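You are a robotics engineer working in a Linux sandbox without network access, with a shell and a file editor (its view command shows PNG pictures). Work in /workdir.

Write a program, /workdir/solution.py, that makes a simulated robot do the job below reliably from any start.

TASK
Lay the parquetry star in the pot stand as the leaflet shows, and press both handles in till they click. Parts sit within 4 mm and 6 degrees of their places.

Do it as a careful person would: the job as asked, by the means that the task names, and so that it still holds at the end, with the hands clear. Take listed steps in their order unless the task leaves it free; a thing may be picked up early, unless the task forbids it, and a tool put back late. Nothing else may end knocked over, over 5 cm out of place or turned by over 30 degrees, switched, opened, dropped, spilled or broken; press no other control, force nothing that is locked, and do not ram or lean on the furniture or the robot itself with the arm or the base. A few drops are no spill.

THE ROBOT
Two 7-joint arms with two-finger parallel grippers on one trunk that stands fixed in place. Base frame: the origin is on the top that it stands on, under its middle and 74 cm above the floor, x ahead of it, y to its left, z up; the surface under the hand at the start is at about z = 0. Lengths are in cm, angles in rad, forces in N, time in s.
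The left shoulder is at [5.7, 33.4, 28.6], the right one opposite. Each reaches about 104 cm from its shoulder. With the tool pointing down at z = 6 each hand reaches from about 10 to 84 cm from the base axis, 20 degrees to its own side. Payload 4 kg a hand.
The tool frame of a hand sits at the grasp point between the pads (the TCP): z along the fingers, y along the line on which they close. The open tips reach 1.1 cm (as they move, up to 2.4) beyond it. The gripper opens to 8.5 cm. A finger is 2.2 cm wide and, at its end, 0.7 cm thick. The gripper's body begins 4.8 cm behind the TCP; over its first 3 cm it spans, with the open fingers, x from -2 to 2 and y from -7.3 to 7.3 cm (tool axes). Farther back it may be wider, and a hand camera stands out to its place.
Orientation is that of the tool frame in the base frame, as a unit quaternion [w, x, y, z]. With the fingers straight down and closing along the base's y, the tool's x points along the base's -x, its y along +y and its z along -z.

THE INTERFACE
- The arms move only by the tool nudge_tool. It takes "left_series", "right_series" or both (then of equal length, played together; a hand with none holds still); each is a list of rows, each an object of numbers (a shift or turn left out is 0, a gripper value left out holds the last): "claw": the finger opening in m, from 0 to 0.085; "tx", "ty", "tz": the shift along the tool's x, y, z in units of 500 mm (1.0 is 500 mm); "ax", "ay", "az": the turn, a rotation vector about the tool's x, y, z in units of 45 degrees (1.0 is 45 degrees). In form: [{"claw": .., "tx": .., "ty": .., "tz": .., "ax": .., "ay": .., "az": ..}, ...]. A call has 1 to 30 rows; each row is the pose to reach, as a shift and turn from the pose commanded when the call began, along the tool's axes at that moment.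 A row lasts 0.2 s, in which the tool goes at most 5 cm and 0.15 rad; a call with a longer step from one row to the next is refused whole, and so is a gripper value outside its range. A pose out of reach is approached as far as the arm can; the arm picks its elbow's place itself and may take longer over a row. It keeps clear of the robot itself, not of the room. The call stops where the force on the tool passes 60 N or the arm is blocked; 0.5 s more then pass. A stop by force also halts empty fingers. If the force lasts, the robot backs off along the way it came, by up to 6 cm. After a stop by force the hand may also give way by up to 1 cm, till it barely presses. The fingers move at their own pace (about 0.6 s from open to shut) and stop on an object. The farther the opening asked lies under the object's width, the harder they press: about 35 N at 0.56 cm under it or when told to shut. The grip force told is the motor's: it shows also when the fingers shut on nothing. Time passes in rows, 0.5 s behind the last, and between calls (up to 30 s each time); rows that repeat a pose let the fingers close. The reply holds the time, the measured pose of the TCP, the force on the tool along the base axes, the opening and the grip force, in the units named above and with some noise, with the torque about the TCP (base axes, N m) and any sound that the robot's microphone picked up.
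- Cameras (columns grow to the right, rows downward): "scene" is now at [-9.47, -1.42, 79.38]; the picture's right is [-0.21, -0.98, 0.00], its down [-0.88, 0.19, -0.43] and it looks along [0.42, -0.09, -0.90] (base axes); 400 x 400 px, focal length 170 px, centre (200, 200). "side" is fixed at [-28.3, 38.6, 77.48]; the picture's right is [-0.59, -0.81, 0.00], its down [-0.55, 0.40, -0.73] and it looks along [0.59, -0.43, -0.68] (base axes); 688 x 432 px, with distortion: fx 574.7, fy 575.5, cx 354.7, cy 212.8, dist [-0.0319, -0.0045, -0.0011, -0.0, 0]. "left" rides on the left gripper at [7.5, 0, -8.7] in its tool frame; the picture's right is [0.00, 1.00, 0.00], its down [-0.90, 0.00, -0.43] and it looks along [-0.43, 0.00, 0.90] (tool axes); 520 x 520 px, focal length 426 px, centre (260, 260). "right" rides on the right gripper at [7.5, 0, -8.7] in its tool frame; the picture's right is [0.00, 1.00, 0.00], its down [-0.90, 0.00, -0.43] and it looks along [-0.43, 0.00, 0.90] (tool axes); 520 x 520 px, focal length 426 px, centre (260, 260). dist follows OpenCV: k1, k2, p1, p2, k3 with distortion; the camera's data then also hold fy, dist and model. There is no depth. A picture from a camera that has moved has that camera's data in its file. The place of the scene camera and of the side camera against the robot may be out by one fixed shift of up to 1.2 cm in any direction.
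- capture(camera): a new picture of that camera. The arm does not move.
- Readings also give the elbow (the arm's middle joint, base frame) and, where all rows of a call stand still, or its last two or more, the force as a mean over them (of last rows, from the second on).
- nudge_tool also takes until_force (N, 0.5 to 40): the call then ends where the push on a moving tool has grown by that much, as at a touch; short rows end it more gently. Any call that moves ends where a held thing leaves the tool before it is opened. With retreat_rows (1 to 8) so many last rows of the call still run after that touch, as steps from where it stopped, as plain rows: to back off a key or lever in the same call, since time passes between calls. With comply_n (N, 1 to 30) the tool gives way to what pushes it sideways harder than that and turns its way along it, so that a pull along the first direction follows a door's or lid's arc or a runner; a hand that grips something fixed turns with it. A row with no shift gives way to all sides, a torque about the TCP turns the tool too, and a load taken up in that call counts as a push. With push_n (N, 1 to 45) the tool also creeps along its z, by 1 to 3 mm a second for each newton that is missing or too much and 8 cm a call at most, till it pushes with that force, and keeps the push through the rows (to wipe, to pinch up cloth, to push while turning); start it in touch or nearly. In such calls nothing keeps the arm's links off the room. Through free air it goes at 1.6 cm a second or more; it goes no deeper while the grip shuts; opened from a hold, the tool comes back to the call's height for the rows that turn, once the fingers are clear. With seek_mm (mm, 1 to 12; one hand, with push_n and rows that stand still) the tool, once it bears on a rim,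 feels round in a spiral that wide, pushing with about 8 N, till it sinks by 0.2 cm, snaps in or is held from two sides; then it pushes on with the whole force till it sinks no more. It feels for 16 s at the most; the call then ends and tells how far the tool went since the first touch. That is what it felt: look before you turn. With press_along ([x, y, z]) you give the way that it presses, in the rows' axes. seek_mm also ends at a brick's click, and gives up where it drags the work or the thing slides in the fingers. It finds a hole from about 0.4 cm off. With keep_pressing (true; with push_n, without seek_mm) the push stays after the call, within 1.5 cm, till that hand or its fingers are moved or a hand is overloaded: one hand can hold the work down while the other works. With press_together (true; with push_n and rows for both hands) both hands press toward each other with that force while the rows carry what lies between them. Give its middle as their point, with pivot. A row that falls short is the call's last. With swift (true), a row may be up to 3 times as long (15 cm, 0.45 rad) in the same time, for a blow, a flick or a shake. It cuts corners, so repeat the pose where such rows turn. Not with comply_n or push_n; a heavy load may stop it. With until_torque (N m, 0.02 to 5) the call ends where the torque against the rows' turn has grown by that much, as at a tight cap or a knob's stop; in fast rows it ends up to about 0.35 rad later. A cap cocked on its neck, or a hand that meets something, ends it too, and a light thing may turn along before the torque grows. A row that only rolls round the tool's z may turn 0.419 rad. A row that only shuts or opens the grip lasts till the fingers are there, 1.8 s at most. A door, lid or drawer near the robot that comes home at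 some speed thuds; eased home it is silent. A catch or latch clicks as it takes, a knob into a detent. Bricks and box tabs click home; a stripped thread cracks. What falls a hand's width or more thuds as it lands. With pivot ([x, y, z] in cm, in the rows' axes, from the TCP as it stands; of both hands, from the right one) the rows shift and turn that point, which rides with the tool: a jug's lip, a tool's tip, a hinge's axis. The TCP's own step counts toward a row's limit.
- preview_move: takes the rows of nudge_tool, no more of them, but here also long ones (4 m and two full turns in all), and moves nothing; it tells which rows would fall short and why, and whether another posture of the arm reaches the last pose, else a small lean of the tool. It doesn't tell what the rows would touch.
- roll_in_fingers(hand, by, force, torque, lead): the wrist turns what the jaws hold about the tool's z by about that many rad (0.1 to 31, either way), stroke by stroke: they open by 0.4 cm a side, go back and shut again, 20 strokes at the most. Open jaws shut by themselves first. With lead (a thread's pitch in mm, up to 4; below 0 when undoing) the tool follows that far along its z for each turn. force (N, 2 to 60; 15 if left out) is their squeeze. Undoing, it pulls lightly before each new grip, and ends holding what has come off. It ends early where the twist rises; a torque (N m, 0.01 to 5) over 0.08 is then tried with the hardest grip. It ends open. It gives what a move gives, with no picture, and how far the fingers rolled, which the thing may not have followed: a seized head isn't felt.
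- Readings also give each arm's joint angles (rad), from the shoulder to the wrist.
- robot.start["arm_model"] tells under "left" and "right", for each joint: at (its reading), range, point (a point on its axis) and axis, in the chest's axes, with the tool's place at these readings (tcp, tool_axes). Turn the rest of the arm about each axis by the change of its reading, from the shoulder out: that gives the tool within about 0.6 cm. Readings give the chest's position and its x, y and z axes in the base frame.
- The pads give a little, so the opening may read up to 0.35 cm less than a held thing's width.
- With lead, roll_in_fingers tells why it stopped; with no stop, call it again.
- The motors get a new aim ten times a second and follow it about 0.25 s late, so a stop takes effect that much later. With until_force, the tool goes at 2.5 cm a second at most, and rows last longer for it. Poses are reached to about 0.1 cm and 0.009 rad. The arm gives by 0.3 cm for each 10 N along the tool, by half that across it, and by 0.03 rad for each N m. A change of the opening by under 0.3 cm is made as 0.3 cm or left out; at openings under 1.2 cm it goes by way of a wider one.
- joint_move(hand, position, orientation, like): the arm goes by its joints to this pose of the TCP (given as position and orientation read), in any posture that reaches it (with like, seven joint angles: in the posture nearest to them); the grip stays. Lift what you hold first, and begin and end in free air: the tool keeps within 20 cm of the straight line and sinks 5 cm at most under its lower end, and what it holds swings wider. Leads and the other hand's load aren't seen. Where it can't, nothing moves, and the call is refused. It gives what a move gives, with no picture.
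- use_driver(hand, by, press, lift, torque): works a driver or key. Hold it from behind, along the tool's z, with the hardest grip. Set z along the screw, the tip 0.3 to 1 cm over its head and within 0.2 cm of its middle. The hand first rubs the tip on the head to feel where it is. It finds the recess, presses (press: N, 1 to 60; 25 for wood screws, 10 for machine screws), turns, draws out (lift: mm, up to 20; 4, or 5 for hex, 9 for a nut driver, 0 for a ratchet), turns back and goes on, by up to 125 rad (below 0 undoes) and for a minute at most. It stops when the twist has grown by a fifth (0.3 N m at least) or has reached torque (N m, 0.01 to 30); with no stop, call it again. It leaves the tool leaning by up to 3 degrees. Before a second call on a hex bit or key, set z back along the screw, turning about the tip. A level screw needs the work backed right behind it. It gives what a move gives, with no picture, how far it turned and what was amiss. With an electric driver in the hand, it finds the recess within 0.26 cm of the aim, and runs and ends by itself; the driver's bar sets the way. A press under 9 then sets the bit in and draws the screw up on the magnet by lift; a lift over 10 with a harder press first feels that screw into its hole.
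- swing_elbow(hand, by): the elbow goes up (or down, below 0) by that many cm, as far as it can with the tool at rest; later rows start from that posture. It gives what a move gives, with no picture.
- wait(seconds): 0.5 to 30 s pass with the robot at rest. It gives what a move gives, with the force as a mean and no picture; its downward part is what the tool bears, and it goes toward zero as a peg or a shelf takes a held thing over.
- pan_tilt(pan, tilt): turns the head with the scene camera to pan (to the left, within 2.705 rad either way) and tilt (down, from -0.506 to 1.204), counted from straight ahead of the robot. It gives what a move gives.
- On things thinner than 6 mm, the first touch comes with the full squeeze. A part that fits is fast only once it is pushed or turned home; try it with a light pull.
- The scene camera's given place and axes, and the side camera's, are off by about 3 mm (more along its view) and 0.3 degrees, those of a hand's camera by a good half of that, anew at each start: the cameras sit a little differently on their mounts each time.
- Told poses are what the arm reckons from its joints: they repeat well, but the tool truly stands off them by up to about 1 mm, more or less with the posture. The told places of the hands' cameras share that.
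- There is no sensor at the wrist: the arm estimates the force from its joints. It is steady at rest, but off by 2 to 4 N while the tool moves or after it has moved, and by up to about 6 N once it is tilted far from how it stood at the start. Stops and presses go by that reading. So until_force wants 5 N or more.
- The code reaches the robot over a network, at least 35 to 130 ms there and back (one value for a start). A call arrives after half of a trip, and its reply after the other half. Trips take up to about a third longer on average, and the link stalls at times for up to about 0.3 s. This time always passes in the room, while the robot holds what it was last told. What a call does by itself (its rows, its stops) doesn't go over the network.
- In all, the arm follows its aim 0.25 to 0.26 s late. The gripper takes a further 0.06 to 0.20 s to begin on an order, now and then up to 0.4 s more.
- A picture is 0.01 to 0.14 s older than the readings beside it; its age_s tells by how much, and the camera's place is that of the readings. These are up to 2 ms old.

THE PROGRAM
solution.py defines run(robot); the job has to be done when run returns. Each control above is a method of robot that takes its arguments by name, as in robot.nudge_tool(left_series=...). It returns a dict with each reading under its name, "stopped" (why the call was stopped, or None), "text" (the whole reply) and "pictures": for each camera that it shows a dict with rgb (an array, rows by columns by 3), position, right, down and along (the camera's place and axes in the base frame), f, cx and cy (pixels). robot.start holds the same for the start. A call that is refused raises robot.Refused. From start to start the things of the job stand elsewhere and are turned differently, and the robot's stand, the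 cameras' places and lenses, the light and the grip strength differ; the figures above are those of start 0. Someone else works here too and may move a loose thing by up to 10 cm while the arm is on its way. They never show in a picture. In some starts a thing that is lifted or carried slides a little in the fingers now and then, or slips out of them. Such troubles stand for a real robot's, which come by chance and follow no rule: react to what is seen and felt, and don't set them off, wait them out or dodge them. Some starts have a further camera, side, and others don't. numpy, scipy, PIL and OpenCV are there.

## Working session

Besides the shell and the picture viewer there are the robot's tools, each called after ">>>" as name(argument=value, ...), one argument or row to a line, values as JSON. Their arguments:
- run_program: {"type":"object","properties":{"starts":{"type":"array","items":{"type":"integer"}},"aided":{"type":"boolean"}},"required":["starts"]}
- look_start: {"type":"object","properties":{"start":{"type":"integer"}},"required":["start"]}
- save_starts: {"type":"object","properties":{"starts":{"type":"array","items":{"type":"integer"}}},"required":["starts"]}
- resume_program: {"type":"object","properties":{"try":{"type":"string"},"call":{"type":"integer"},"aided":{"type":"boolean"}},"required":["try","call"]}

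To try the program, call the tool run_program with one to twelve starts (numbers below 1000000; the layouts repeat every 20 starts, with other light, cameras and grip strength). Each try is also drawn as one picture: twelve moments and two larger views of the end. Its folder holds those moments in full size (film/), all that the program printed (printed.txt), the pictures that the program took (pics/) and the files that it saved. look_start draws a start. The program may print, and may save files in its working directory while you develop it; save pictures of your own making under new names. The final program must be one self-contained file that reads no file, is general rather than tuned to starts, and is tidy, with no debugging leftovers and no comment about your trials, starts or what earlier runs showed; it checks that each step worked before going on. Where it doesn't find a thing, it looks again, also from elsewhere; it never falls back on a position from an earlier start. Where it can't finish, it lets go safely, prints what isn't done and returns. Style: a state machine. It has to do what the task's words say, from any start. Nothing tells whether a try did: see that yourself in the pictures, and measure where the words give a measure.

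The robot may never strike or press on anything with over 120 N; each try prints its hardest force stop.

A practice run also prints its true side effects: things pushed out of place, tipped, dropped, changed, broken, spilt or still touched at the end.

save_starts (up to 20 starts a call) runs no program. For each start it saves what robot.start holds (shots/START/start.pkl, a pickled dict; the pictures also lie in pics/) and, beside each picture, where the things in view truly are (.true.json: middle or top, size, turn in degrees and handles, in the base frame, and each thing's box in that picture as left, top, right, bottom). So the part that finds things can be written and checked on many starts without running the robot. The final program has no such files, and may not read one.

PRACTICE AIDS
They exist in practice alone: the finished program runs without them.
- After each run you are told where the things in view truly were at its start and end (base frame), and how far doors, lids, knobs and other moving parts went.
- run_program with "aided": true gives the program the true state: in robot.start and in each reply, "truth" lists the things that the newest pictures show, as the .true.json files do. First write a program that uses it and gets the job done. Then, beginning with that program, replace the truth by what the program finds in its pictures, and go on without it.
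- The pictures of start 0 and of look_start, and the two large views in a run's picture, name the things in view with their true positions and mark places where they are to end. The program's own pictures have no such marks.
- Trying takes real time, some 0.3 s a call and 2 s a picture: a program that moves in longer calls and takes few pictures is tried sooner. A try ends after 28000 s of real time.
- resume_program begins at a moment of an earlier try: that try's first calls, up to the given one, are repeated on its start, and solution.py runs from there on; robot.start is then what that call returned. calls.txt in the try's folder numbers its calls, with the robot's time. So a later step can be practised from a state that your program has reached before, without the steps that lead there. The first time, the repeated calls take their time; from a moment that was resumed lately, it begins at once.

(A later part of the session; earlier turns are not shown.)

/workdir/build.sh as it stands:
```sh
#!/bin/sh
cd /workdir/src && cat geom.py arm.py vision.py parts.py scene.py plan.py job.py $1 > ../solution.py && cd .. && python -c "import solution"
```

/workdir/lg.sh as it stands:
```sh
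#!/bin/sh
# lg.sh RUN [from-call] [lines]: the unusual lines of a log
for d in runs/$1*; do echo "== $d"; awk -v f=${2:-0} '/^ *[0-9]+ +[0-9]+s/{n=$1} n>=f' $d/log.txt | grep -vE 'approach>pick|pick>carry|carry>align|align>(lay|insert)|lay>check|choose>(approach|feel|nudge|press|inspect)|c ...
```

```bash
cd /workdir && cat src/geom.py src/arm.py src/parts.py
```

```text
"""Lays the parquetry star in the pot stand and presses both handles in.

The hand cameras survey the table, and models of the parts are fitted to the edges in their pictures. In the
leaflet's order (cream, black, red, handles) each part is looked at closely, taken, measured in the fingers
and brought to its place. Each tile is then checked by sight and by touch, and each handle by its click.
A part that has been moved or has slipped is looked for again. The states are the methods of `Job`.
"""

import copy
import functools
import itertools

import cv2
import numpy as np
from scipy import ndimage
from scipy.spatial import ConvexHull
from scipy.spatial.transform import Rotation

# ---------------------------------------------------------------- geometry (cm, rad)

UP = np.array([0.0, 0.0, 1.0])
TOOL_DOWN = np.diag([-1.0, 1.0, -1.0])
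rad = np.radians


def turn(vector):
    return Rotation.from_rotvec(vector).as_matrix()


def rot_x(angle):
    c, s = np.cos(angle), np.sin(angle)
    return np.array([[1, 0, 0], [0, c, -s], [0, s, c]])


def rot_y(angle):
    c, s = np.cos(angle), np.sin(angle)
    return np.array([[c, 0, s], [0, 1, 0], [-s, 0, c]])


def rot_z(angle):
    c, s = np.cos(angle), np.sin(angle)
    return np.array([[c, -s, 0], [s, c, 0], [0, 0, 1]])


def rotvec(matrix):
    return Rotation.from_matrix(matrix).as_rotvec()


def wrap(angle, period=2 * np.pi):
    return (angle + period / 2) % period - period / 2


def unit(v):
    return v / (np.linalg.norm(v, axis=-1, keepdims=True) + 1e-12)


def heading(angle):
    return np.array([np.cos(angle), np.sin(angle), 0.0])


def swing(a, b):
    """Rotation vector of the shortest turn that takes the direction a to b."""
    axis = np.cross(a, b)
    return unit(axis) * np.arctan2(np.linalg.norm(axis), a @ b)


def flat_distance(a, b):
    return float(np.hypot(a[0] - b[0], a[1] - b[1]))


class Pose:
    """A place p and the axes R (columns) of a frame."""

    def __init__(self, p, R=np.eye(3)):
        self.p = np.array(p, float)
        self.R = np.array(R, float)

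    def __matmul__(self, other):
        return Pose(self.p + self.R @ other.p, self.R @ other.R)

    def __call__(self, points):
        return np.asarray(points, float) @ self.R.T + self.p

    def inverse(self):
        return Pose(-self.R.T @ self.p, self.R.T)

    def moved(self, shift):
        return Pose(self.p + shift, self.R)

    def backed(self, distance):
        return self.moved(-distance * self.R[:, 2])

    @property
    def yaw(self):
        return float(np.arctan2(self.R[1, 0], self.R[0, 0]))

    @property
    def tilt(self):
        return float(np.arccos(np.clip(self.R[2, 2], -1, 1)))


def hand_down(p, yaw, pitch=0.0):
    """Tool pose with the camera on the side `yaw`; a positive pitch lowers the camera's side."""
    return Pose(p, rot_z(yaw + np.pi) @ TOOL_DOWN @ rot_y(-pitch))


# ---------------------------------------------------------------- arms

JOINT_LIMITS = np.array([3.05, 2.19, 3.05, 2.53, 3.05, 2.04, 3.05])
OPEN = 8.5
SHELF_FRONT, SHELF_BOTTOM, WRIST_RADIUS = 43.0, 65.0, 8.5


def finger_reach(width):
    """How far the finger tips stand out beyond the tool point at this opening."""
    return float(np.interp(width, [0, 1.3, 2.5, 3.6, 4.5, 5.5, 7.0, 8.5],
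                           [2.40, 2.43, 2.40, 2.29, 2.17, 1.99, 1.61, 1.10]))


class Arm:
    """One arm: its readings, a simple model of its joints, and its moves."""

    def __init__(self, robot, side):
        self.robot, self.side = robot, side
        model = robot.start["arm_model"][side]
        points = np.array(model["point"]) + robot.start["chest position"]
        self.links = list(zip(points, np.array(model["axis"]), model["at"]))
        self.tip = Pose(np.add(model["tcp"], robot.start["chest position"]), np.transpose(model["tool_axes"]))
        self.shoulder = np.array([points[0, 0], points[0, 1], points[1, 2]])
        self.upper = np.linalg.norm(points[3] - points[1])
        self.fore = np.linalg.norm(points[5] - points[3])
        self.hand = np.linalg.norm(np.array(model["tcp"]) - model["point"][5])
        self.sign = -np.sign(model["axis"][0][2])
        self.mount, self.tint = Pose([0, 0, 0]), None
        self.heard = ""
        self.read(robot.start)
        self.aim = self.pose

    def read(self, reply):
        w, x, y, z = reply[self.side + "_orientation"]
        self.pose = Pose(reply[self.side + "_position"], Rotation.from_quat([x, y, z, w]).as_matrix())
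        self.width = reply[self.side + "_width"]
        self.force = np.array(reply[self.side + "_force"])
        self.joints = np.array(reply[self.side + "_joint angles"])
        self.stopped = reply["stopped"]
        self.heard += " ".join(str(v) for k, v in reply.items() if "sound" in k or "heard" in k)

    def heard_click(self):
        return "snap" in self.heard or "click" in self.heard

    def bearing(self, p):
        return float(np.arctan2(p[1] - self.shoulder[1], p[0] - self.shoulder[0]))

    def posture(self, pose):
        """Joint angles that reach the pose with the elbow up, or None where it is too far."""
        wrist = pose.backed(self.hand).p
        v = wrist - self.shoulder
        d, a, b = np.linalg.norm(v), self.upper, self.fore
        if not abs(a - b) < d < a + b - 0.1:
            return None
        elbow = np.arccos((d * d - a * a - b * b) / (2 * a * b))
        lift = np.arccos(v[2] / d) - np.arccos((a * a + d * d - b * b) / (2 * a * d))
        bearing = self.bearing(wrist)
        M = (rot_z(bearing) @ rot_y(lift + elbow)).T @ pose.R @ rot_z(np.pi)
        side = 1.0 if M[0, 2] > -0.5 * abs(M[1, 2]) else -1.0
        roll = np.arctan2(side * M[1, 2], side * M[0, 2])
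        bend = side * np.arccos(np.clip(M[2, 2], -1, 1))
        twist = np.arctan2(side * M[2, 1], -side * M[2, 0])
        s = self.sign
        return np.array([-s * bearing, lift, 0.0, elbow, s * roll, bend, s * twist])

    def tool_at(self, joints):
        pose = self.tip
        for (point, axis, at), angle in zip(self.links[::-1], joints[::-1]):
            R = turn(axis * (angle - at))
            pose = Pose(point + R @ (pose.p - point), R @ pose.R)
        return pose

    def overreach(self, pose):
        """How far the wrist stands out into the space of the wall shelf over the table."""
        x, _, z = pose.backed(self.hand).p
        below = max(0.0, SHELF_BOTTOM - z)
        return max(0.0, x + np.sqrt(WRIST_RADIUS ** 2 - below ** 2) - SHELF_FRONT) if below < WRIST_RADIUS else 0.0

    def lifted(self, pose, height):
        """The pose raised to the height, and drawn in as far as the arm's length and the shelf need."""
        if height <= pose.p[2]:
            return pose
        pose = pose.moved((height - pose.p[2]) * UP)
        wrist = pose.backed(self.hand).p
        reach = np.sqrt(max(0.0, (self.upper + self.fore - 1) ** 2 - (wrist[2] - self.shoulder[2]) ** 2))
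        pose = pose.moved(min(0.0, reach - flat_distance(wrist, self.shoulder)) * heading(self.bearing(wrist)))
        return pose.moved([-self.overreach(pose), 0, 0])

    def strain(self, pose):
        """0 for an easy pose, growing as the joints near their ends; infinite out of reach."""
        q = self.posture(pose)
        if q is None or self.overreach(pose) > 0.1:
            return np.inf
        room = JOINT_LIMITS - np.abs(q)
        if np.any(room < [0.3, 0.1, 0, 0.04, 0.2, 0.08, 0.09]) or abs(q[0]) > 2.0:
            return np.inf
        apart = min(flat_distance(p, column) for p in pose([(0, 0, -4), (6, 0, -12), (0, 0, -self.hand)])
                    for column in (self.shoulder, self.shoulder * [1, -1, 1], UP))
        if apart < 12:
            return np.inf
        near = np.maximum(0, 1 - np.append(room, apart - 12) / [1, 1, 1, 0.2, 1.5, 0.4, 2.0, 10])
        return float(np.sum(near ** 2) + 2 * max(0, 1 - q[3] / 0.65) + max(0, 1 - abs(q[5]) / 0.3))

    def spin(self, pose, q):
        """The tool's lean off straight down, and its turn counted from the middle of the wrist's range."""
        lean = swing(-UP, pose.R[:, 2])
        wound = 0.0 if q is None else -self.sign * (q[4] + q[6])
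        return lean, wound + wrap(Pose(pose.p, turn(-lean) @ pose.R).yaw - self.bearing(pose.p) - wound)

    def way(self, start, joints, goal):
        """Way points to the goal that keep off the own shoulder and the ends of the wrist's range."""
        (lean_a, spin_a), (lean_b, spin_b) = self.spin(start, joints), self.spin(goal, self.posture(goal))
        inner = min(28.0, flat_distance(start.p, self.shoulder), flat_distance(goal.p, self.shoulder))
        n = 1 + int(max(np.linalg.norm(goal.p - start.p) / 3, abs(spin_b - spin_a) / 0.25,
                        np.linalg.norm(lean_b - lean_a) / 0.2))
        way = []
        for t in np.arange(1, n) / n:
            p = start.p + t * (goal.p - start.p)
            p += heading(self.bearing(p)) * max(0.0, inner - flat_distance(p, self.shoulder))
            level = hand_down(p, self.bearing(p) + spin_a + t * (spin_b - spin_a))
            way.append(Pose(p, turn(lean_a + t * (lean_b - lean_a)) @ level.R))
        return [start, *way, goal]

    def keeps_wrist(self, way, joints, bend=0.15):
        """Whether the wrist stays bent to the same side all the way."""
        return all(q is not None and q[5] * np.sign(joints[5]) > bend for q in map(self.posture, way[1:]))

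    def carries_low(self, start, goal):
        """Whether a straight way leads from one pose to the other, without a swing by the joints."""
        joints = self.posture(start)
        return self.keeps_wrist([self.lifted(pose, 9) for pose in self.way(start, joints, goal)], joints, 0.22)

    def series(self, poses, claw=None):
        """The poses as rows for this hand; their turns run on past half a turn."""
        rows, last = [], np.zeros(3)
        for pose in poses:
            local = self.aim.inverse() @ pose
            spin = rotvec(local.R)
            last = min((spin, spin - 2 * np.pi * unit(spin)), key=lambda v: np.linalg.norm(v - last))
            rows.append(dict(zip(("tx", "ty", "tz", "ax", "ay", "az"), map(float, [*local.p / 50, *last / rad(45)]))))
            if claw is not None:
                rows[-1]["claw"] = float(np.clip(claw / 100, 0, 0.085))
        return {self.side + "_series": rows}

    def steps(self, way, step, angle):
        """The way cut into steps of at most that length and turn."""
        out, last = [], self.aim
        for pose in way:
            shift, spin = pose.p - last.p, rotvec(pose.R @ last.R.T)
            n = 1 + int(max(np.linalg.norm(shift) / step, np.linalg.norm(spin) / angle))
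            out += [Pose(last.p + shift * k / n, turn(spin * k / n) @ last.R) for k in range(1, n + 1)]
            last = pose
        return out

    def can_follow(self, way):
        picks = np.unique(np.linspace(0, len(way) - 1, min(30, len(way))).round().astype(int))
        try:
            reply = self.robot.preview_move(**self.series([way[k] for k in picks]))
        except self.robot.Refused:
            return False
        return "short" not in reply["text"]

    def settle(self, reply, goal):
        """Takes in the reply to a move, and tells whether the goal was reached."""
        self.read(reply)
        arrived = (not self.stopped and np.linalg.norm(self.pose.p - goal.p) < 0.35
                   and np.linalg.norm(rotvec(self.pose.R @ goal.R.T)) < 0.03)
        self.aim = goal if arrived else self.pose
        return arrived

    def follow(self, way, step=4.0, claw=None, hold=0, **options):
        """Moves through the way points, and tells whether the last was reached."""
        poses = self.steps(way, step, 0.13)
        poses += poses[-1:] * hold
        while poses:
            turned = [np.linalg.norm(rotvec(self.aim.R.T @ pose.R)) > 2.6 for pose in poses[:30]]
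            count = turned.index(True) if True in turned else 30
            part, poses = poses[:count], poses[count:]
            if not self.settle(self.robot.nudge_tool(**self.series(part, claw), **options), part[-1]):
                return False
        return True

    def move(self, pose, **options):
        return self.follow([pose], **options)

    def catch_up(self, goal):
        """Goes the rest of the way where the arm has merely lagged behind."""
        return not self.stopped and np.linalg.norm(self.pose.p - goal.p) < 2 and self.move(goal)

    def move_exactly(self, pose, point, tolerance=0.04, **options):
        """Moves there, and corrects until a point of the tool frame lies within the tolerance."""
        arrived = self.move(pose, **options)
        for _ in range(7):
            error = pose(point) - self.pose(point)
            if not arrived or np.linalg.norm(error * [1, 1, 0.5]) < tolerance:
                break
            self.aim = pose.moved(-0.6 * error)
            arrived = self.move(pose, **options)
        return arrived

    def grip(self, width):
        self.move(self.aim, claw=width)

    def raise_elbow(self):
        self.settle(self.robot.swing_elbow(hand=self.side, by=30), self.aim)

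    def look(self):
        picture = self.robot.capture(camera=self.side)["pictures"][self.side]
        return View(picture, self.pose, self.width, self.mount, self.tint)

    def swing_to(self, pose):
        """Goes to the pose by the joints, into the posture with the elbow up."""
        x, y, z, w = map(float, Rotation.from_matrix(pose.R).as_quat())
        try:
            reply = self.robot.joint_move(hand=self.side, position=pose.p.tolist(), orientation=[w, x, y, z],
                                          like=self.posture(pose).tolist())
        except self.robot.Refused:
            return False
        return self.settle(reply, pose) or self.catch_up(pose)


# ---------------------------------------------------------------- the things of the job

def rectangle(x0, x1, y0, y1):
    return np.array([(x0, y0), (x1, y0), (x1, y1), (x0, y1)], float)


def polygon(radius, corners):
    return np.array([radius * heading(2 * np.pi * k / corners)[:2] for k in range(corners)])


def prism(outline, bottom, top=0.0):
    return np.vstack([ring(outline, z)[:, 0] for z in (bottom, top)])


def rod(*rings):
    """Points on circles about the z axis, each given by its height and radius."""
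    return np.vstack([ring(polygon(radius, 14), z)[:, 0] for z, radius in rings])


TABLE = Grid((4, -76), (70, 78), 0.4)
BOARD, BOARD_TOP = rectangle(-13.5, 13.5, -35, 35), 0.9
HOLDERS, HOLDER_TOP = [rectangle(-4, 4, y - 1.25, y + 1.25) for y in (-31.2, 31.2)], 2.3
LEAFLET = np.array([(x, y, z) for x, z in ((0, 0), (19.3, 0), (19.3, 26.5)) for y in (-21, 21)])

STAND_TOP, STAND_DEPTH, STAND_HEIGHT = 2.6, 0.68, 1.7
RIM_INSIDE, RIM_OUTSIDE = polygon(8.44, 6), polygon(9.78, 6)
TABS = [s * rectangle(-3.98, 3.98, 8.47, 11.15) for s in (1, -1)]
HOLE_LINE, PEG_SPACING = 9.81, 4.8

TILE, TILE_WIDTH, TILE_THICKNESS = polygon(1, 4) * [3.52, 2.03], 3.55, 1.3
TILE_BODY, TILE_FLIP = [prism(TILE, -TILE_THICKNESS)], Pose(-TILE_THICKNESS * UP, rot_x(np.pi))

BAR_LENGTH, BAR_WIDTH, COLLAR, PEG_END = 7.0, 1.2, 2.9, 4.0
HANDLE = [rod((-3.5, 0.33), (-3.23, 0.6), (3.23, 0.6), (3.5, 0.33)) @ rot_x(np.pi / 2)]
HANDLE += [piece + (0, side * PEG_SPACING / 2, 0) for side in (-1, 1) for piece in (
    rod((0, 0.37), (-COLLAR, 0.37)), rod((-2.42, 0.37), (-2.68, 0.65), (-COLLAR, 0.65)),
    rod((-COLLAR, 0.23), (0.08 - PEG_END, 0.23), (-PEG_END, 0.15)))]


def finger_edges(width):
    tip, edges = finger_reach(width), []
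    for s in (-1, 1):
        inner, rubber, outer = s * (width / 2 + np.array([0, 0.142, 0.654]))
        edges += [[(1.1, outer, tip - 3.5), (1.1, outer, tip - 0.45)],
                  [(1.1, rubber, tip - 3.5), (1.1, rubber, tip - 0.45)],
                  [(1.1, rubber + 0.06 * s, tip - 3.75), (1.1, outer - 0.04 * s, tip - 3.75)],
                  [(-1.1, inner, tip - 3.55), (-1.1, inner, tip - 0.6)],
                  [(0.6, inner, tip), (-0.5, inner, tip)]]
    return np.array(edges)


def camera_mount(views):
    """How a hand camera sits off its told place, from the fingers in the mean of its pictures."""
    view = copy.copy(views[0])
    view.rgb, view.free = np.mean([v.rgb for v in views], axis=0), view.whole
    told = Pose(view.camera.p, view.tool.R)
    edges = (told.inverse() @ view.tool)(finger_edges(view.width))
    fit = fit_model(told, [view], lambda eye: edges, [0.17] * 3 + [0.002] * 3, told.R, (20, 6, 3))
    return view.tool.inverse() @ told @ fit.pose.inverse() @ view.tool, fit.match


def board_tint(views):
    """A camera's colour for the grey board, which is the cooler of the two colours near the robot."""
    tops = [TABLE.from_above(view, BOARD_TOP) for view in views]
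    log = np.log(np.vstack([rgb[seen & (TABLE.xy[..., 0] < 40)] for rgb, seen in tops]) + 4)
    warm = np.clip((log[:, 0] - log[:, 2] + 1) * 80, 0, 255).astype(np.uint8)
    cool = warm < np.median(warm[warm >= np.percentile(warm, 50)]) - 30
    return np.median(log[cool], axis=0)


def warmth(tones):
    """1 on wood, 0 on the grey board and on paper."""
    return np.clip((tones[..., 1] + tones[..., 2] - 0.15) / 0.25, 0, 1)


def find_board(views):
    score, yaw = TABLE.search(TABLE.mosaic(views, BOARD_TOP, lambda t: 0.5 - warmth(t)), [BOARD],
                              BOARD + 2 * np.sign(BOARD), rad(np.arange(-20, 21, 2)))
    for guess in TABLE.peaks(score, yaw, BOARD_TOP, 0.3, 30)[:1]:
        return fit_model(guess, views, lambda eye: ring(BOARD, 0.0), [0.5, 0.5, 0, 0, 0, 0.02]).pose
    return None


def find_leaflet(views, board):
    """The middle of the leaflet's lower edge, with x pointing to its back."""
    paper = TABLE.mosaic(views, 0.0, lambda t: (t[..., 0] > -0.3) * (1 - warmth(t)))
    paper[TABLE.cover(board(ring(BOARD + 0.5 * np.sign(BOARD), 0.0)[:, 0]))] = 0
    score, yaw = TABLE.search(paper, [rectangle(0, 2.4, -21, 21)], rectangle(-2.4, 2.4, -24, 24),
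                              board.yaw + rad(np.arange(-30, 31, 1.5)))
    edges = LEAFLET[[(0, 1), (0, 4), (1, 5)],]
    for guess in TABLE.peaks(score, yaw, 0.0, 0.35, 30)[:1]:
        return fit_model(guess, views, lambda eye: edges, [0.4, 0.7, 0, 0, 0, 0.02]).pose
    return None


def stand_edges(eye):
    outer = prism_edges(RIM_OUTSIDE, -STAND_HEIGHT, 0.03, eye)
    edges = [trimmed(outer[np.abs(outer[:, 0, 1] - outer[:, 1, 1]) > 1], 0.3),
             trimmed(prism_edges(RIM_INSIDE[::-1], -STAND_DEPTH, 0.03, eye), 0.3)]
    for tab in TABS:
        sides = prism_edges(tab, -STAND_HEIGHT, 0.03, eye)
        edges.append(trimmed(sides[np.abs(sides[:, :, 1]).mean(axis=1) > 9], 0.15))
    edges += [ring(polygon(0.32, 6) + (x * PEG_SPACING / 2, y * HOLE_LINE), 0.0) for x in (-1, 1) for y in (-1, 1)]
    return np.vstack(edges)


def fit_stand(guess, views, hiding=(), slack=0.25):
    sigma = [slack, slack, 0.08, 0.002, 0.002, slack / 8]
    fit = fit_model(Pose([*guess.p[:2], STAND_TOP], guess.R), views, stand_edges, sigma,
                    reaches=(8 + 40 * slack, 6, 4), hiding=hiding)
    x, y, z = fit.pose.p
    fit.pose = Pose([x, y, np.clip(z, STAND_TOP - 0.1, STAND_TOP + 0.1)], rot_z(fit.pose.yaw))
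    return fit


def find_stand(views, yaw=0.0):
    """The stand's fit, with its x axis the nearer of the two ways to `yaw`."""
    score, yaws = TABLE.search(TABLE.mosaic(views, STAND_TOP, warmth), [RIM_OUTSIDE, *TABS], polygon(13, 16),
                               yaw + rad(np.arange(-90, 90, 4)))
    fits = [fit_stand(guess, views, slack=0.5) for guess in TABLE.peaks(score, yaws, STAND_TOP, 0.2, 6)[:3]]
    return max((fit for fit in fits if fit.match > 0.55), key=lambda fit: fit.match, default=None)


def tile_edges(eye):
    if eye[2] < -TILE_THICKNESS / 2:
        return TILE_FLIP(tile_edges(TILE_FLIP(eye)))
    if unit(eye)[2] > 0.3:
        return trimmed(prism_edges(TILE, -TILE_THICKNESS, 0.08, eye), 0.3)
    down = TILE_THICKNESS * UP
    faces = [(a, b, b - down, a - down) for a, b in ring(TILE, 0.0) if np.cross(b - a, UP) @ (eye - a) > 0]
    return trimmed(np.vstack([ring(face) for face in faces] + [ring(TILE, 0.0)] * int(eye[2] > 0)), 0.2)


def tile_top_edges(eye):
    return trimmed(prism_edges(TILE, None, 0.06, eye), 0.3)


def brassness(tones):
    return np.clip((tones[..., 2] - tones[..., 1] - 0.15) / 0.3, 0, 1)


def tile_tones(tones):
    """Where each of the tiles' colours shows."""
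    bright, red, yellow = np.moveaxis(tones, -1, 0)
    warm, pink = red + yellow, red - yellow
    return {"red": (pink > 0.36) & (red > 0.42),
            "black": (pink < 0.17) & ((pink > 0.025) & (warm < 0.3) & (bright < 0.4) | (warm < 0.6) & (bright < -1.35)),
            "cream": (pink + warm / 2 < 0.145) & (warm > 0.12) & (abs(pink + 0.14) < 0.16) & (bright > -1.15)}


def colour_patches(view):
    """For each kind of part, the pixels of its colour."""
    patches = {kind: ndimage.binary_opening(ndimage.binary_closing(pixels), np.ones((5, 5)))
               for kind, pixels in tile_tones(view.tones(cv2.blur(view.rgb, (5, 5)))).items()}
    brass = (brassness(view.tones(view.rgb)) > 0.5) & (view.rgb[..., 0] > 25)
    patches["handle"] = ndimage.binary_opening(brass, np.ones((3, 3)))
    return {kind: ndimage.binary_fill_holes(pixels & (view.free > 0)) for kind, pixels in patches.items()}


def tile_colour(pose, views):
    """The colour of most of the face of a tile at this pose, or None."""
    spots = pose([a * np.append(TILE[0], 0) + b * np.append(TILE[1], 0)
                  for a in np.linspace(-0.7, 0.7, 9) for b in np.linspace(-0.7, 0.7, 9) if abs(a) + abs(b) < 0.75])
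    tones = []
    for view in views:
        uv = view.project(spots)
        tones += list(view.tones(view.sample(cv2.blur(view.rgb, (5, 5)), uv))[view.sees(uv)])
    if len(tones) < 10:
        return None
    shares = tile_tones(np.array(tones))
    colour = max(shares, key=lambda name: shares[name].mean())
    return colour if shares[colour].mean() > 0.6 else None


def stands_out(pose, views):
    """Whether a tile at this pose differs from what lies beside it along all the sides that are seen."""
    sides = trimmed(ring(TILE, 0.0), 0.6)
    along = sides[:, 1:] - sides[:, :1]
    spots, out = sides[:, :1] + np.linspace(0, 1, 9)[:, None] * along, np.cross(unit(along), UP)
    contrast = np.full(4, -1.0)
    for view in views:
        inner, outer = (np.hstack([view.project(pose(spots + k * out)) for k in ks]) for ks in ((-.35, -.6), (.25, .5)))
        steps = (view.tones(view.sample(view.rgb, inner)) - view.tones(view.sample(view.rgb, outer))) * [0.3, 1, 1]
        for k, seen in enumerate(view.sees(inner) & view.sees(outer)):
            if seen.mean() > 0.4:
                contrast[k] = max(contrast[k], np.linalg.norm(np.median(steps[k][seen], axis=0)))
    return np.all(np.abs(contrast) > 0.045)


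def tile_guesses(view, z=2.0):
    """Places where the view shows four edges in the shape of a tile."""
    middle = view.back(view.centre, z)
    half = 0.7 * np.linalg.norm(middle - view.camera.p)
    grid = Grid(middle - half, middle + half, 0.15)
    rgb, seen = grid.from_above(view, z)
    seen = cv2.erode(seen.astype(np.uint8), np.ones((3, 3)))[..., None]
    log = np.log(rgb + 20)
    dx, dy = (cv2.Sobel(log, -1, *order, scale=1 / 8) * seen for order in ((0, 1), (1, 0)))
    angles, lines = rad(np.arange(0, 180, 7.5)), []
    for angle in angles:
        c, s = np.cos(angle), np.sin(angle)
        ends = np.round(16 * (10 + 10 * np.array([[s, c], [-s, -c]]))).astype(int).tolist()
        kernel = cv2.line(np.zeros((21, 21), np.uint8), *ends, 255, 1, cv2.LINE_AA, 4).astype(np.float32)
        slope = cv2.filter2D(c * dy - s * dx, -1, kernel / kernel.sum())
        size = np.mean(slope ** 2, axis=-1)
        lines.append(cv2.dilate(size / (size + 0.035 ** 2), np.ones((3, 3))))
    scores = []
    for k, angle in enumerate(angles):
        sides = []
        for turned in (-4, 4):
            way = heading(angle - rad(7.5 * turned))[:2] * np.linalg.norm(TILE[0] - TILE[1]) / 2
            for shift in (way, -way):
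                sides.append(np.roll(lines[(k + turned) % len(lines)], np.round(shift / grid.cell).astype(int), (0, 1)))
        scores.append((np.mean(sides, axis=0) + np.min(sides, axis=0)) / 2)
    return grid.peaks(np.max(scores, axis=0), angles[np.argmax(scores, axis=0)], z, 0.3, 1.2)


def fit_tile(guess, views, resting=False):
    sigma = [0.3, 0.3, 0.06, 0, 0, 0.1] if resting else [0.3, 0.3, 0.4, 0.17, 0.17, 0.1]
    fit = fit_model(guess, views, tile_edges, sigma)
    if fit.pose.R[2, 2] < 0:
        fit.pose = fit.pose @ TILE_FLIP
    return fit


def silhouette(solids, eye):
    """The outline of convex solids as seen from `eye`, as segments with the solids on their left."""
    axes = turn(swing(UP, unit(np.vstack(solids).mean(axis=0) - eye)))

    def flat(points):
        local = (points - eye) @ axes
        return (100 * local[..., :2] / local[..., 2:]).astype(np.float32)

    hulls = [solid[cv2.convexHull(flat(solid), returnPoints=False)[::-1, 0]] for solid in solids]
    edges = []
    for hull in hulls:
        others = [flat(other) for other in hulls if other is not hull]
        for a, b in ring(hull):
            cuts = np.linspace(a, b, 2 + int(np.linalg.norm(b - a) / 0.6))
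            edges += [pair for pair in zip(cuts, cuts[1:]) if all(
                cv2.pointPolygonTest(other, flat(np.mean(pair, axis=0)).tolist(), True) < -0.3 for other in others)]
    return np.array(edges)


def fit_handle(guess, views, sigma=(0.4, 0.4, 0.4, 0.2, 0.2, 0.2), axes=np.eye(3), reaches=(12, 5, 4)):
    images = [brassness(view.tones(view.rgb)) for view in views]

    def find_edges(pose, reach):
        outlines = [silhouette(HANDLE, pose.inverse()(view.camera.p)) for view in views]
        return [Edges(view, pose, outline, reach, image=shown) for view, outline, image in zip(views, outlines, images)
                for shown in ((image, None) if reach > 4 else (None,))]

    return fit_pose(guess, find_edges, sigma, axes, reaches)


def fit_loose_handle(guess, views, resting=False):
    if resting:
        return fit_handle(guess, views, (0.5, 0.5, 0.04, 0, 0, 0.15))
    return fit_handle(guess, views, (0.6, 0.6, 0.6, 0.2, 0.2, 0.2), reaches=(24, 12, 5, 4))
```

```bash
cd /workdir && ./build.sh dbg.py
```

```text
(no output)
```

>>> run_program(
  starts=[301,312,303,305,307,310],
  aided=true,
)

```text
start 301: the program ran to its end; ended at 876 s after 646 calls; force stops 0; side effects: none; picture: runs/023_start301/film.png
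truly, at the start (base frame, cm): cream diamond middle [43.6, 35.2, 0.7], turned -73.0 degrees; black diamond middle [23.2, 11.5, 1.6], turned -14.0 degrees; cream diamond middle [23.2, -28.7, 1.6], turned -14.0 degrees; black diamond middle [32.0, -22.1, 1.6], turned 24.0 degrees; cream diamond middle [46.4, 8.6, 1.3], turned -88.0 degrees; black diamond middle [42.4, -31.5, 1.6], turned 94.0 degrees; red diamond middle [32.0, 12.1, 1.6], turned 24.0 degrees; red diamond middle [23.2, 18.7, 1.6], turned -14.0 degrees; red diamond middle [40.8, 18.7, 1.6], turned -8.0 degrees; red diamond middle [18.6, -7.6, 1.6], turned -94.0 degrees; red diamond middle [41.7, -21.6, 1.6], turned 126.0 degrees; red diamond middle [32.0, -29.3, 1.6], turned 24.0 degrees; bar handle middle [43.9, 24.7, 1.5], turned -70.0 degrees; bar handle middle [29.0, -42.1, 1.2], turned -138.0 degrees; pot stand middle [32.0, -5.0, 1.8], turned -90.0 degrees; parquetry project board middle [32.0, -5.0, 1.2], turned -90.0 degrees
truly, at the end (base frame, cm): cream diamond middle [32.0, -8.7, 2.6], turned -90.0 degrees; black diamond middle [29.0, -6.8, 2.6], turned 30.0 degrees; cream diamond middle [35.2, -3.2, 2.6], turned 30.0 degrees; black diamond middle [35.0, -6.8, 2.6], turned -30.0 degrees; cream diamond middle [28.9, -3.1, 2.6], turned 150.0 degrees; black diamond middle [32.1, -1.4, 2.6], turned 90.0 degrees; red diamond middle [35.1, 0.4, 2.6], turned -30.0 degrees; red diamond middle [35.2, -10.5, 2.6], turned 30.0 degrees; red diamond middle [28.8, -10.4, 2.6], turned -30.0 degrees; red diamond middle [38.2, -5.1, 2.6], turned -90.0 degrees; red diamond middle [28.9, 0.5, 2.6], turned -150.0 degrees; red diamond middle [25.7, -5.0, 2.6], turned -89.0 degrees; bar handle middle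 [32.0, 4.8, 3.8], turned -90.0 degrees; bar handle middle [32.0, -14.8, 3.8], turned 90.0 degrees
The star is laid and both handles have clicked.
876s sim 832s real {'retract': 1, 'survey': 1, 'approach': 18, 'pick': 16, 'lay': 12, 'feel': 12, 'put_aside': 2, 'refuse': 1, 'inspect': 2, 'insert': 2, 'press': 2}

start 312: the program ran to its end; ended at 866 s after 638 calls; force stops 0; side effects: none; picture: runs/023_start312/film.png
truly, at the start (base frame, cm): cream diamond middle [27.0, 19.3, 1.6], turned 24.0 degrees; black diamond middle [18.2, 11.5, 1.6], turned -14.0 degrees; cream diamond middle [18.2, -28.7, 1.6], turned -14.0 degrees; black diamond middle [27.0, -22.1, 1.6], turned 24.0 degrees; cream diamond middle [39.7, 15.7, 1.6], turned -130.0 degrees; black diamond middle [35.8, -28.7, 1.6], turned -8.0 degrees; red diamond middle [27.0, 12.1, 1.6], turned 24.0 degrees; red diamond middle [18.2, 18.7, 1.6], turned -14.0 degrees; red diamond middle [41.6, 24.5, 1.3], turned 146.0 degrees; red diamond middle [18.2, -21.5, 1.6], turned -14.0 degrees; red diamond middle [35.8, -21.5, 1.6], turned -8.0 degrees; red diamond middle [27.0, -29.3, 1.6], turned 24.0 degrees; bar handle middle [33.9, 26.8, 1.5], turned 4.0 degrees; bar handle middle [36.5, -36.8, 1.5], turned -179.0 degrees; parquetry leaflet middle [55.6, -6.7, 13.3], turned -87.0 degrees; pot stand middle [27.0, -5.0, 1.8], turned -90.0 degrees
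truly, at the end (base frame, cm): cream diamond middle [30.2, -3.2, 2.6], turned 30.0 degrees; black diamond middle [23.9, -6.8, 2.6], turned 30.0 degrees; cream diamond middle [27.0, -8.6, 2.6], turned -90.0 degrees; black diamond middle [30.1, -6.8, 2.6], turned -30.0 degrees; cream diamond middle [23.9, -3.1, 2.6], turned 150.0 degrees; black diamond middle [27.1, -1.4, 2.6], turned -90.0 degrees; red diamond middle [30.2, 0.4, 2.6], turned -30.0 degrees; red diamond middle [30.2, -10.4, 2.6], turned 30.0 degrees; red diamond middle [33.3, -5.2, 2.6], turned 90.0 degrees; red diamond middle [20.7, -5.0, 2.6], turned -91.0 degrees; red diamond middle [23.9, 0.5, 2.6], turned 30.0 degrees; red diamond middle [23.8, -10.5, 2.6], turned -30.0 degrees; bar handle middle [27.0, 4.8, 3.8], turned -90.0 degrees; bar handle middle [27.0, -14.8, 3.8], turned 90.0 degrees
The star is laid and both handles have clicked.
866s sim 844s real {'retract': 1, 'survey': 1, 'approach': 16, 'pick': 16, 'lay': 12, 'feel': 12, 'lost': 1, 'search': 1, 'inspect': 2, 'insert': 2, 'press': 2, 'put_aside': 1}

start 303: the program ran to its end; ended at 916 s after 665 calls; force stops 0; side effects: none; picture: runs/023_start303/film.png
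truly, at the start (base frame, cm): cream diamond middle [32.0, 19.3, 1.6], turned 24.0 degrees; black diamond middle [23.2, 11.5, 1.6], turned -14.0 degrees; cream diamond middle [23.2, -28.7, 1.6], turned -14.0 degrees; black diamond middle [32.0, -22.1, 1.6], turned 24.0 degrees; cream diamond middle [40.8, 11.5, 1.6], turned -8.0 degrees; black diamond middle [40.8, -28.7, 1.6], turned -8.0 degrees; red diamond middle [32.0, 12.1, 1.6], turned 24.0 degrees; red diamond middle [23.2, 18.7, 1.6], turned -14.0 degrees; red diamond middle [40.8, 18.7, 1.6], turned -8.0 degrees; red diamond middle [23.2, -21.5, 1.6], turned -14.0 degrees; red diamond middle [41.5, -21.0, 1.6], turned -153.0 degrees; red diamond middle [32.0, -29.3, 1.6], turned 24.0 degrees; bar handle middle [40.9, 29.2, 1.5], turned -129.0 degrees; bar handle middle [30.6, -45.2, 0.6], turned 169.0 degrees; parquetry leaflet middle [59.4, -12.7, 13.3], turned -90.0 degrees; pot stand middle [32.0, -5.0, 1.8], turned -90.0 degrees
truly, at the end (base frame, cm): cream diamond middle [28.9, -3.1, 2.6], turned -30.0 degrees; black diamond middle [28.9, -6.8, 2.6], turned 30.0 degrees; cream diamond middle [32.0, -8.6, 2.6], turned -90.0 degrees; black diamond middle [35.1, -6.8, 2.6], turned -30.0 degrees; cream diamond middle [35.1, -3.1, 2.6], turned 30.0 degrees; black diamond middle [32.0, -1.4, 2.6], turned 90.0 degrees; red diamond middle [35.1, 0.5, 2.6], turned -29.0 degrees; red diamond middle [35.2, -10.4, 2.6], turned 30.0 degrees; red diamond middle [28.8, -10.4, 2.6], turned -30.0 degrees; red diamond middle [25.7, -5.0, 2.6], turned -90.0 degrees; red diamond middle [28.9, 0.5, 2.6], turned -151.0 degrees; red diamond middle [38.2, -4.9, 2.6], turned 90.0 degrees; bar handle middle [32.0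, 4.8, 3.8], turned -90.0 degrees; bar handle middle [32.0, -14.8, 3.8], turned 90.0 degrees
The star is laid and both handles have clicked.
916s sim 840s real {'retract': 1, 'survey': 1, 'approach': 16, 'pick': 16, 'lay': 12, 'feel': 12, 'search': 1, 'inspect': 2, 'insert': 2, 'press': 2, 'put_aside': 1, 'regain_stand': 1}

start 305: the program ran to its end; ended at 1018 s after 761 calls; force stops 0; side effects: none; picture: runs/023_start305/film.png
truly, at the start (base frame, cm): cream diamond middle [33.1, 25.3, 1.6], turned 74.0 degrees; black diamond middle [23.2, 16.5, 1.6], turned -14.0 degrees; cream diamond middle [23.2, -23.7, 1.6], turned -14.0 degrees; black diamond middle [32.0, -17.1, 1.6], turned 24.0 degrees; cream diamond middle [37.9, 15.2, 1.6], turned -9.0 degrees; black diamond middle [42.2, -26.8, 1.6], turned -55.0 degrees; red diamond middle [33.4, 39.3, 0.7], turned 164.0 degrees; red diamond middle [23.5, 25.6, 1.6], turned -100.0 degrees; red diamond middle [40.5, 26.7, 1.6], turned 113.0 degrees; red diamond middle [23.2, -16.5, 1.6], turned -14.0 degrees; red diamond middle [42.8, -16.3, 1.6], turned 20.0 degrees; red diamond middle [32.0, -24.3, 1.6], turned 24.0 degrees; bar handle middle [50.5, 25.2, 0.6], turned 70.0 degrees; bar handle middle [38.5, -36.4, 1.2], turned -65.0 degrees; parquetry leaflet middle [59.7, -2.6, 13.3], turned -87.0 degrees; pot stand middle [32.0, 0.0, 1.8], turned -90.0 degrees
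truly, at the end (base frame, cm): cream diamond middle [29.0, 1.9, 2.6], turned -30.0 degrees; black diamond middle [32.1, 3.6, 2.6], turned 90.0 degrees; cream diamond middle [32.1, -3.7, 2.6], turned -90.0 degrees; black diamond middle [35.1, -1.7, 2.6], turned -30.0 degrees; cream diamond middle [35.2, 1.9, 2.6], turned 30.0 degrees; black diamond middle [28.8, -1.8, 2.6], turned 30.0 degrees; red diamond middle [25.7, 0.0, 2.6], turned 90.0 degrees; red diamond middle [28.9, 5.5, 2.6], turned -150.0 degrees; red diamond middle [38.3, -0.1, 2.6], turned 90.0 degrees; red diamond middle [28.8, -5.4, 2.6], turned -29.0 degrees; red diamond middle [35.2, 5.5, 2.6], turned -30.0 degrees; red diamond middle [35.3, -5.4, 2.6], turned 30.0 degrees; bar handle middle [32.0, 9.8, 3.8], turned -90.0 degrees; bar handle middle [32.0, -9.8, 3.8], turned -90.0 degrees
The star is laid and both handles have clicked.
1018s sim 915s real {'retract': 1, 'survey': 1, 'approach': 17, 'pick': 16, 'lay': 12, 'feel': 14, 'refuse': 1, 'search': 2, 'lost': 1, 'inspect': 4, 'slide': 2, 'insert': 2, 'press': 2}

start 307: the program ran to its end; ended at 1063 s after 728 calls; force stops 0; side effects: none; picture: runs/023_start307/film.png
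truly, at the start (base frame, cm): cream diamond middle [31.7, 30.6, 0.7], turned -9.0 degrees; black diamond middle [23.2, 6.5, 1.6], turned -14.0 degrees; cream diamond middle [23.2, -33.7, 1.6], turned -14.0 degrees; black diamond middle [32.0, -27.1, 1.6], turned 24.0 degrees; cream diamond middle [46.1, 2.5, 1.3], turned 86.0 degrees; black diamond middle [40.8, -33.7, 1.6], turned -8.0 degrees; red diamond middle [33.7, 11.7, 1.6], turned -46.0 degrees; red diamond middle [23.2, 13.7, 1.6], turned -14.0 degrees; red diamond middle [42.7, 15.1, 1.6], turned -130.0 degrees; red diamond middle [23.2, -26.5, 1.6], turned -14.0 degrees; red diamond middle [43.5, -26.1, 1.6], turned 74.0 degrees; red diamond middle [32.0, -34.3, 1.6], turned 24.0 degrees; bar handle middle [40.5, 25.1, 1.2], turned 40.0 degrees; bar handle middle [39.3, -44.5, 1.7], turned -88.0 degrees; parquetry leaflet middle [61.6, -5.3, 13.3], turned -89.0 degrees; pot stand middle [32.0, -10.0, 1.8], turned -90.0 degrees
truly, at the end (base frame, cm): cream diamond middle [35.2, -8.2, 2.6], turned 30.0 degrees; black diamond middle [35.1, -11.8, 2.6], turned -30.0 degrees; cream diamond middle [32.0, -13.6, 2.6], turned -90.0 degrees; black diamond middle [31.9, -6.3, 2.6], turned 91.0 degrees; cream diamond middle [28.9, -8.2, 2.6], turned -30.0 degrees; black diamond middle [28.8, -11.8, 2.6], turned 30.0 degrees; red diamond middle [28.8, -4.6, 2.6], turned -149.0 degrees; red diamond middle [35.1, -4.6, 2.6], turned -30.0 degrees; red diamond middle [28.9, -15.4, 2.6], turned 150.0 degrees; red diamond middle [25.8, -10.0, 2.6], turned -90.0 degrees; red diamond middle [38.3, -10.1, 2.6], turned 89.0 degrees; red diamond middle [35.2, -15.4, 2.6], turned 30.0 degrees; bar handle middle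 [32.0, -0.2, 3.8], turned 90.0 degrees; bar handle middle [32.0, -19.8, 3.8], turned 90.0 degrees
The star is laid and both handles have clicked.
1063s sim 970s real {'retract': 1, 'survey': 1, 'approach': 18, 'pick': 18, 'lay': 11, 'feel': 14, 'search': 4, 'put_aside': 1, 'lost': 1, 'inspect': 4, 'nudge': 1, 'slide': 1, 'insert': 2, 'press': 2}

start 310: the program ran to its end; ended at 829 s after 607 calls; force stops 0; side effects: none; picture: runs/023_start310/film.png
truly, at the start (base frame, cm): cream diamond middle [32.0, 14.3, 1.6], turned 24.0 degrees; black diamond middle [23.2, 6.5, 1.6], turned -14.0 degrees; cream diamond middle [23.2, -33.7, 1.6], turned -14.0 degrees; black diamond middle [32.0, -27.1, 1.6], turned 24.0 degrees; cream diamond middle [40.8, 6.5, 1.6], turned -8.0 degrees; black diamond middle [40.8, -33.7, 1.6], turned -8.0 degrees; red diamond middle [32.0, 7.1, 1.6], turned 24.0 degrees; red diamond middle [18.0, 13.7, 1.4], turned -173.0 degrees; red diamond middle [40.8, 13.7, 1.6], turned -8.0 degrees; red diamond middle [23.2, -26.5, 1.6], turned -14.0 degrees; red diamond middle [40.8, -26.5, 1.6], turned -8.0 degrees; red diamond middle [32.0, -34.3, 1.6], turned 24.0 degrees; bar handle middle [36.7, 26.6, 1.1], turned 106.0 degrees; bar handle middle [33.9, -45.2, 1.3], turned -84.0 degrees; pot stand middle [32.0, -10.0, 1.8], turned -90.0 degrees; parquetry project board middle [32.0, -10.0, 1.2], turned -90.0 degrees
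truly, at the end (base frame, cm): cream diamond middle [28.9, -8.1, 2.6], turned -31.0 degrees; black diamond middle [35.2, -11.8, 2.6], turned -30.0 degrees; cream diamond middle [32.0, -13.6, 2.6], turned -90.0 degrees; black diamond middle [32.1, -6.4, 2.6], turned 90.0 degrees; cream diamond middle [35.2, -8.2, 2.6], turned 30.0 degrees; black diamond middle [28.9, -11.8, 2.6], turned 30.0 degrees; red diamond middle [35.1, -4.6, 2.6], turned -30.0 degrees; red diamond middle [25.8, -10.0, 2.6], turned 90.0 degrees; red diamond middle [29.0, -4.5, 2.6], turned 29.0 degrees; red diamond middle [28.9, -15.5, 2.6], turned -30.0 degrees; red diamond middle [38.3, -10.0, 2.6], turned 90.0 degrees; red diamond middle [35.2, -15.5, 2.6], turned 30.0 degrees; bar handle middle [32.0, -0.2, 3.8], turned -90.0 degrees; bar handle middle [32.0, -19.8, 3.8], turned 90.0 degrees
The star is laid and both handles have clicked.
829s sim 772s real {'retract': 1, 'survey': 1, 'approach': 16, 'pick': 15, 'lay': 12, 'feel': 12, 'inspect': 2, 'insert': 2, 'press': 2, 'put_aside': 1}
```

```bash
cd /workdir && ./lg.sh 023_start307 0 45; ./lg.sh 023_start305 0 30; ./lg.sh 023_start301 0 20
```

```text
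== runs/023_start307
   0     2s retract>survey 
   2    56s survey>choose cream:3 black:3 red:6 handle:2
  87   162s pick>search 
    [93] short left [ 0.07 -0.06  0.41] 0.008 q [ 1.19  1.21 -0.45  0.7   0.43  1.29 -0.71]
    [95] short left [-0.1   0.06 -0.35] 0.009 q [ 1.19  1.18 -0.45  0.65  0.41  1.37 -0.7 ]
  95   169s search>choose cream [ 23.29 -33.84   2.23] err [ 0.19  0.06 -0.02] yaw 0.4 tilt 0.0/0
 139   230s pick>put_aside 
 147   236s put_aside>choose 
 354   481s carry>lost 
    [356] nudge_tool row 20 (right hand): the held thing left the tool
 356   482s lost>search 
 357   497s search>inspect red [28.72 -4.43  3.81] err [0.02 0.07 0.18] yaw 0.3 tilt 12.8/16
 368   515s inspect>choose DDDDDDD.t.....[]
 379   532s feel>nudge err [ 0.35  0.01 -0.32] yaw 9.1 tilt 0.0/11
    [385] short right [0.05 0.02 0.8 ] 0.008 q [ 1.22  0.56  0.43  2.11 -0.45  0.56 -0.1 ]
    [386] short right [-0.07  0.02 -0.85] 0.007 q [ 1.24  0.55  0.45  2.11 -0.43  0.56 -0.13]
 386   542s nudge>check 
 445   616s pick>search 
    [451] short right [0.05 0.16 0.35] 0.005 q [ 0.99  0.98  0.09  1.15 -0.01  1.04  0.46]
    [453] short right [-0.11 -0.14 -0.44] 0.008 q [ 0.99  0.94  0.09  1.12 -0.01  1.13  0.46]
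 453   630s search>choose red [43.11 15.05  2.22] err [ 0.11 -0.05 -0.03] yaw -0.5 tilt 0.0/0
    [470] short left [-0.21 -0.03  0.29] 0.006 q [ 1.22  1.06 -0.43  0.66  0.37  1.46 -0.7 ]
    [504] short left [-0.34  0.   -0.12] 0.006 q [ 0.18 -0.31  1.14  1.91  0.28  1.37  0.36]
 578   826s inspect>choose DDDtDDDDDDDD..[]
 588   826s choose>slide 
 588   839s slide>check 
 606   868s inspect>choose DDDDDDDDDDDD..[]
 633   908s insert>choose  hold [ 0.2  -0.07  0.03] [0.57 0.43 0.18] stand [ 32.06 -10.05   2.5 ] 0.2
 640   931s press>choose 
    [647] nudge_tool row 11 (left hand): touch
    [651] nudge_tool stopped=None heard=snap F=[-1.6, 2.6, 15.8] [0.9, 0.2, -0.5]
 662   964s pick>search 
 670   980s search>choose 
 696  1014s insert>choose  hold [-0.01 -0.07  0.04] [ 0.28 -1.01  0.4 ] stand [32.13 -9.91  2.58] 0.0
 700  1036s press>choose 
    [707] nudge_tool row 11 (right hand): touch
    [712] nudge_tool stopped=None heard=snap F=[2.0, -1.1, 1.3] [-1.6, -2.4, 23.7]
 713  1053s inspect>choose DDDDDDDDDDDDDD[]
 725  1053s choose>finish 
== runs/023_start305
   0     3s retract>survey 
   2    52s survey>choose cream:3 black:3 red:6 handle:2
    [68] short right [-0.1  -0.05 -0.41] 0.003 q [ 0.53  0.65 -0.53  1.76  0.43  0.85 -0.2 ]
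    [111] short right [ 0.02 -0.17 -0.54] 0.004 q [ 1.29  0.58  0.43  1.93 -0.35  0.7  -0.65]
 122   174s approach>refuse err [-0.02  0.02 -0.05] yaw 1.9 tilt 0.0/0
    [124] short right [-0.36  0.01 -0.11] 0.012 q [ 0.28 -0.15  0.9   1.91  0.11  1.33  0.5 ]
 124   174s refuse>choose 
 136   201s pick>search 
 142   219s search>choose cream [ 25.36 -28.79   2.24] err [ 0.06  0.01 -0.01] yaw 0.3 tilt 0.0/0
    [185] short left [-0.14  0.07 -0.38] 0.003 q [-1.9  -0.65 -2.64  1.8  -0.41  0.79  1.55]
    [286] short right [-0.21 -0.13 -0.25] 0.009 q [ 1.18  0.54 -0.07  1.68  0.04  0.93 -0.98]
 411   537s carry>lost 
    [413] nudge_tool row 8 (right hand): the held thing left the tool
 413   538s lost>search 
 414   551s search>inspect red [26.56 13.8   2.17] err [-0.14  0.   -0.08] yaw 0.2 tilt 0.0/0
 424   569s inspect>choose DDDtDDDD......[]
 435   569s choose>slide 
 435   588s slide>check 
    [503] short left [-0.12 -0.13  0.31] 0.008 q [-1.65 -0.78 -2.63  1.51 -0.43  0.96 -0.08]
 621   822s inspect>choose DDDDDtDDDDDD..[]
 634   822s choose>slide 
 634   834s slide>check 
 655   871s inspect>choose DDDDDDDDDDDD..[]
 689   908s insert>choose  hold [-0.08 -0.07  0.1 ] [0.44 0.44 0.5 ] stand [31.88 -0.03  2.59] 0.1
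 694   928s press>choose 
    [701] nudge_tool row 11 (left hand): touch
    [706] nudge_tool stopped=None heard=snap F=[-2.2, 2.5, 21.0] [-0.9, -0.2, -0.9]
 728   968s insert>choose  hold [-0.   -0.04  0.01] [0.48 0.25 0.24] stand [31.94  0.09  2.59] 0.0
 733   994s press>choose 
    [741] nudge_tool row 11 (right hand): touch
== runs/023_start301
   0     4s retract>survey 
   2    49s survey>choose cream:3 black:3 red:6 handle:2
    [96] short left [-0.03  0.21 -0.31] 0.005 q [ 1.    0.64  0.19  1.74 -0.18  0.8  -0.72]
 108   190s approach>choose err [-0.07  0.08  0.19] yaw 0.0 tilt 21.2/20
 129   226s pick>put_aside 
 140   234s put_aside>choose 
    [144] nudge_tool row 1 (left hand): touch
    [175] short left [-0.23  0.02 -0.41] 0.008 q [ 1.04  0.58  0.04  1.86 -0.01  0.72  0.04]
 482   645s approach>refuse err [-0.06  0.06 -0.07] yaw -0.1 tilt 0.0/0
    [484] short right [-0.34  0.13  0.13] 0.009 q [-0.05 -0.15  0.85  1.9   0.11  1.33  0.58]
 484   645s refuse>choose 
 527   713s inspect>choose DDDDDDDDDDDD..[]
 552   745s insert>choose  hold [0.02 0.02 0.05] [-0.54 -0.29  0.31] stand [32.01 -4.91  2.56] -0.2
 560   764s press>choose 
    [567] nudge_tool row 11 (left hand): touch
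    [570] nudge_tool stopped=None heard=snap F=[-1.6, 5.6, 13.1] [0.5, 0.9, -0.1]
 583   791s pick>put_aside 
 590   798s put_aside>choose 
 610   828s insert>choose  hold [ 0.02 -0.02  0.01] [ 0.07 -1.84  0.2 ] stand [31.97 -4.96  2.58] 0.0
 619   849s press>choose 
```

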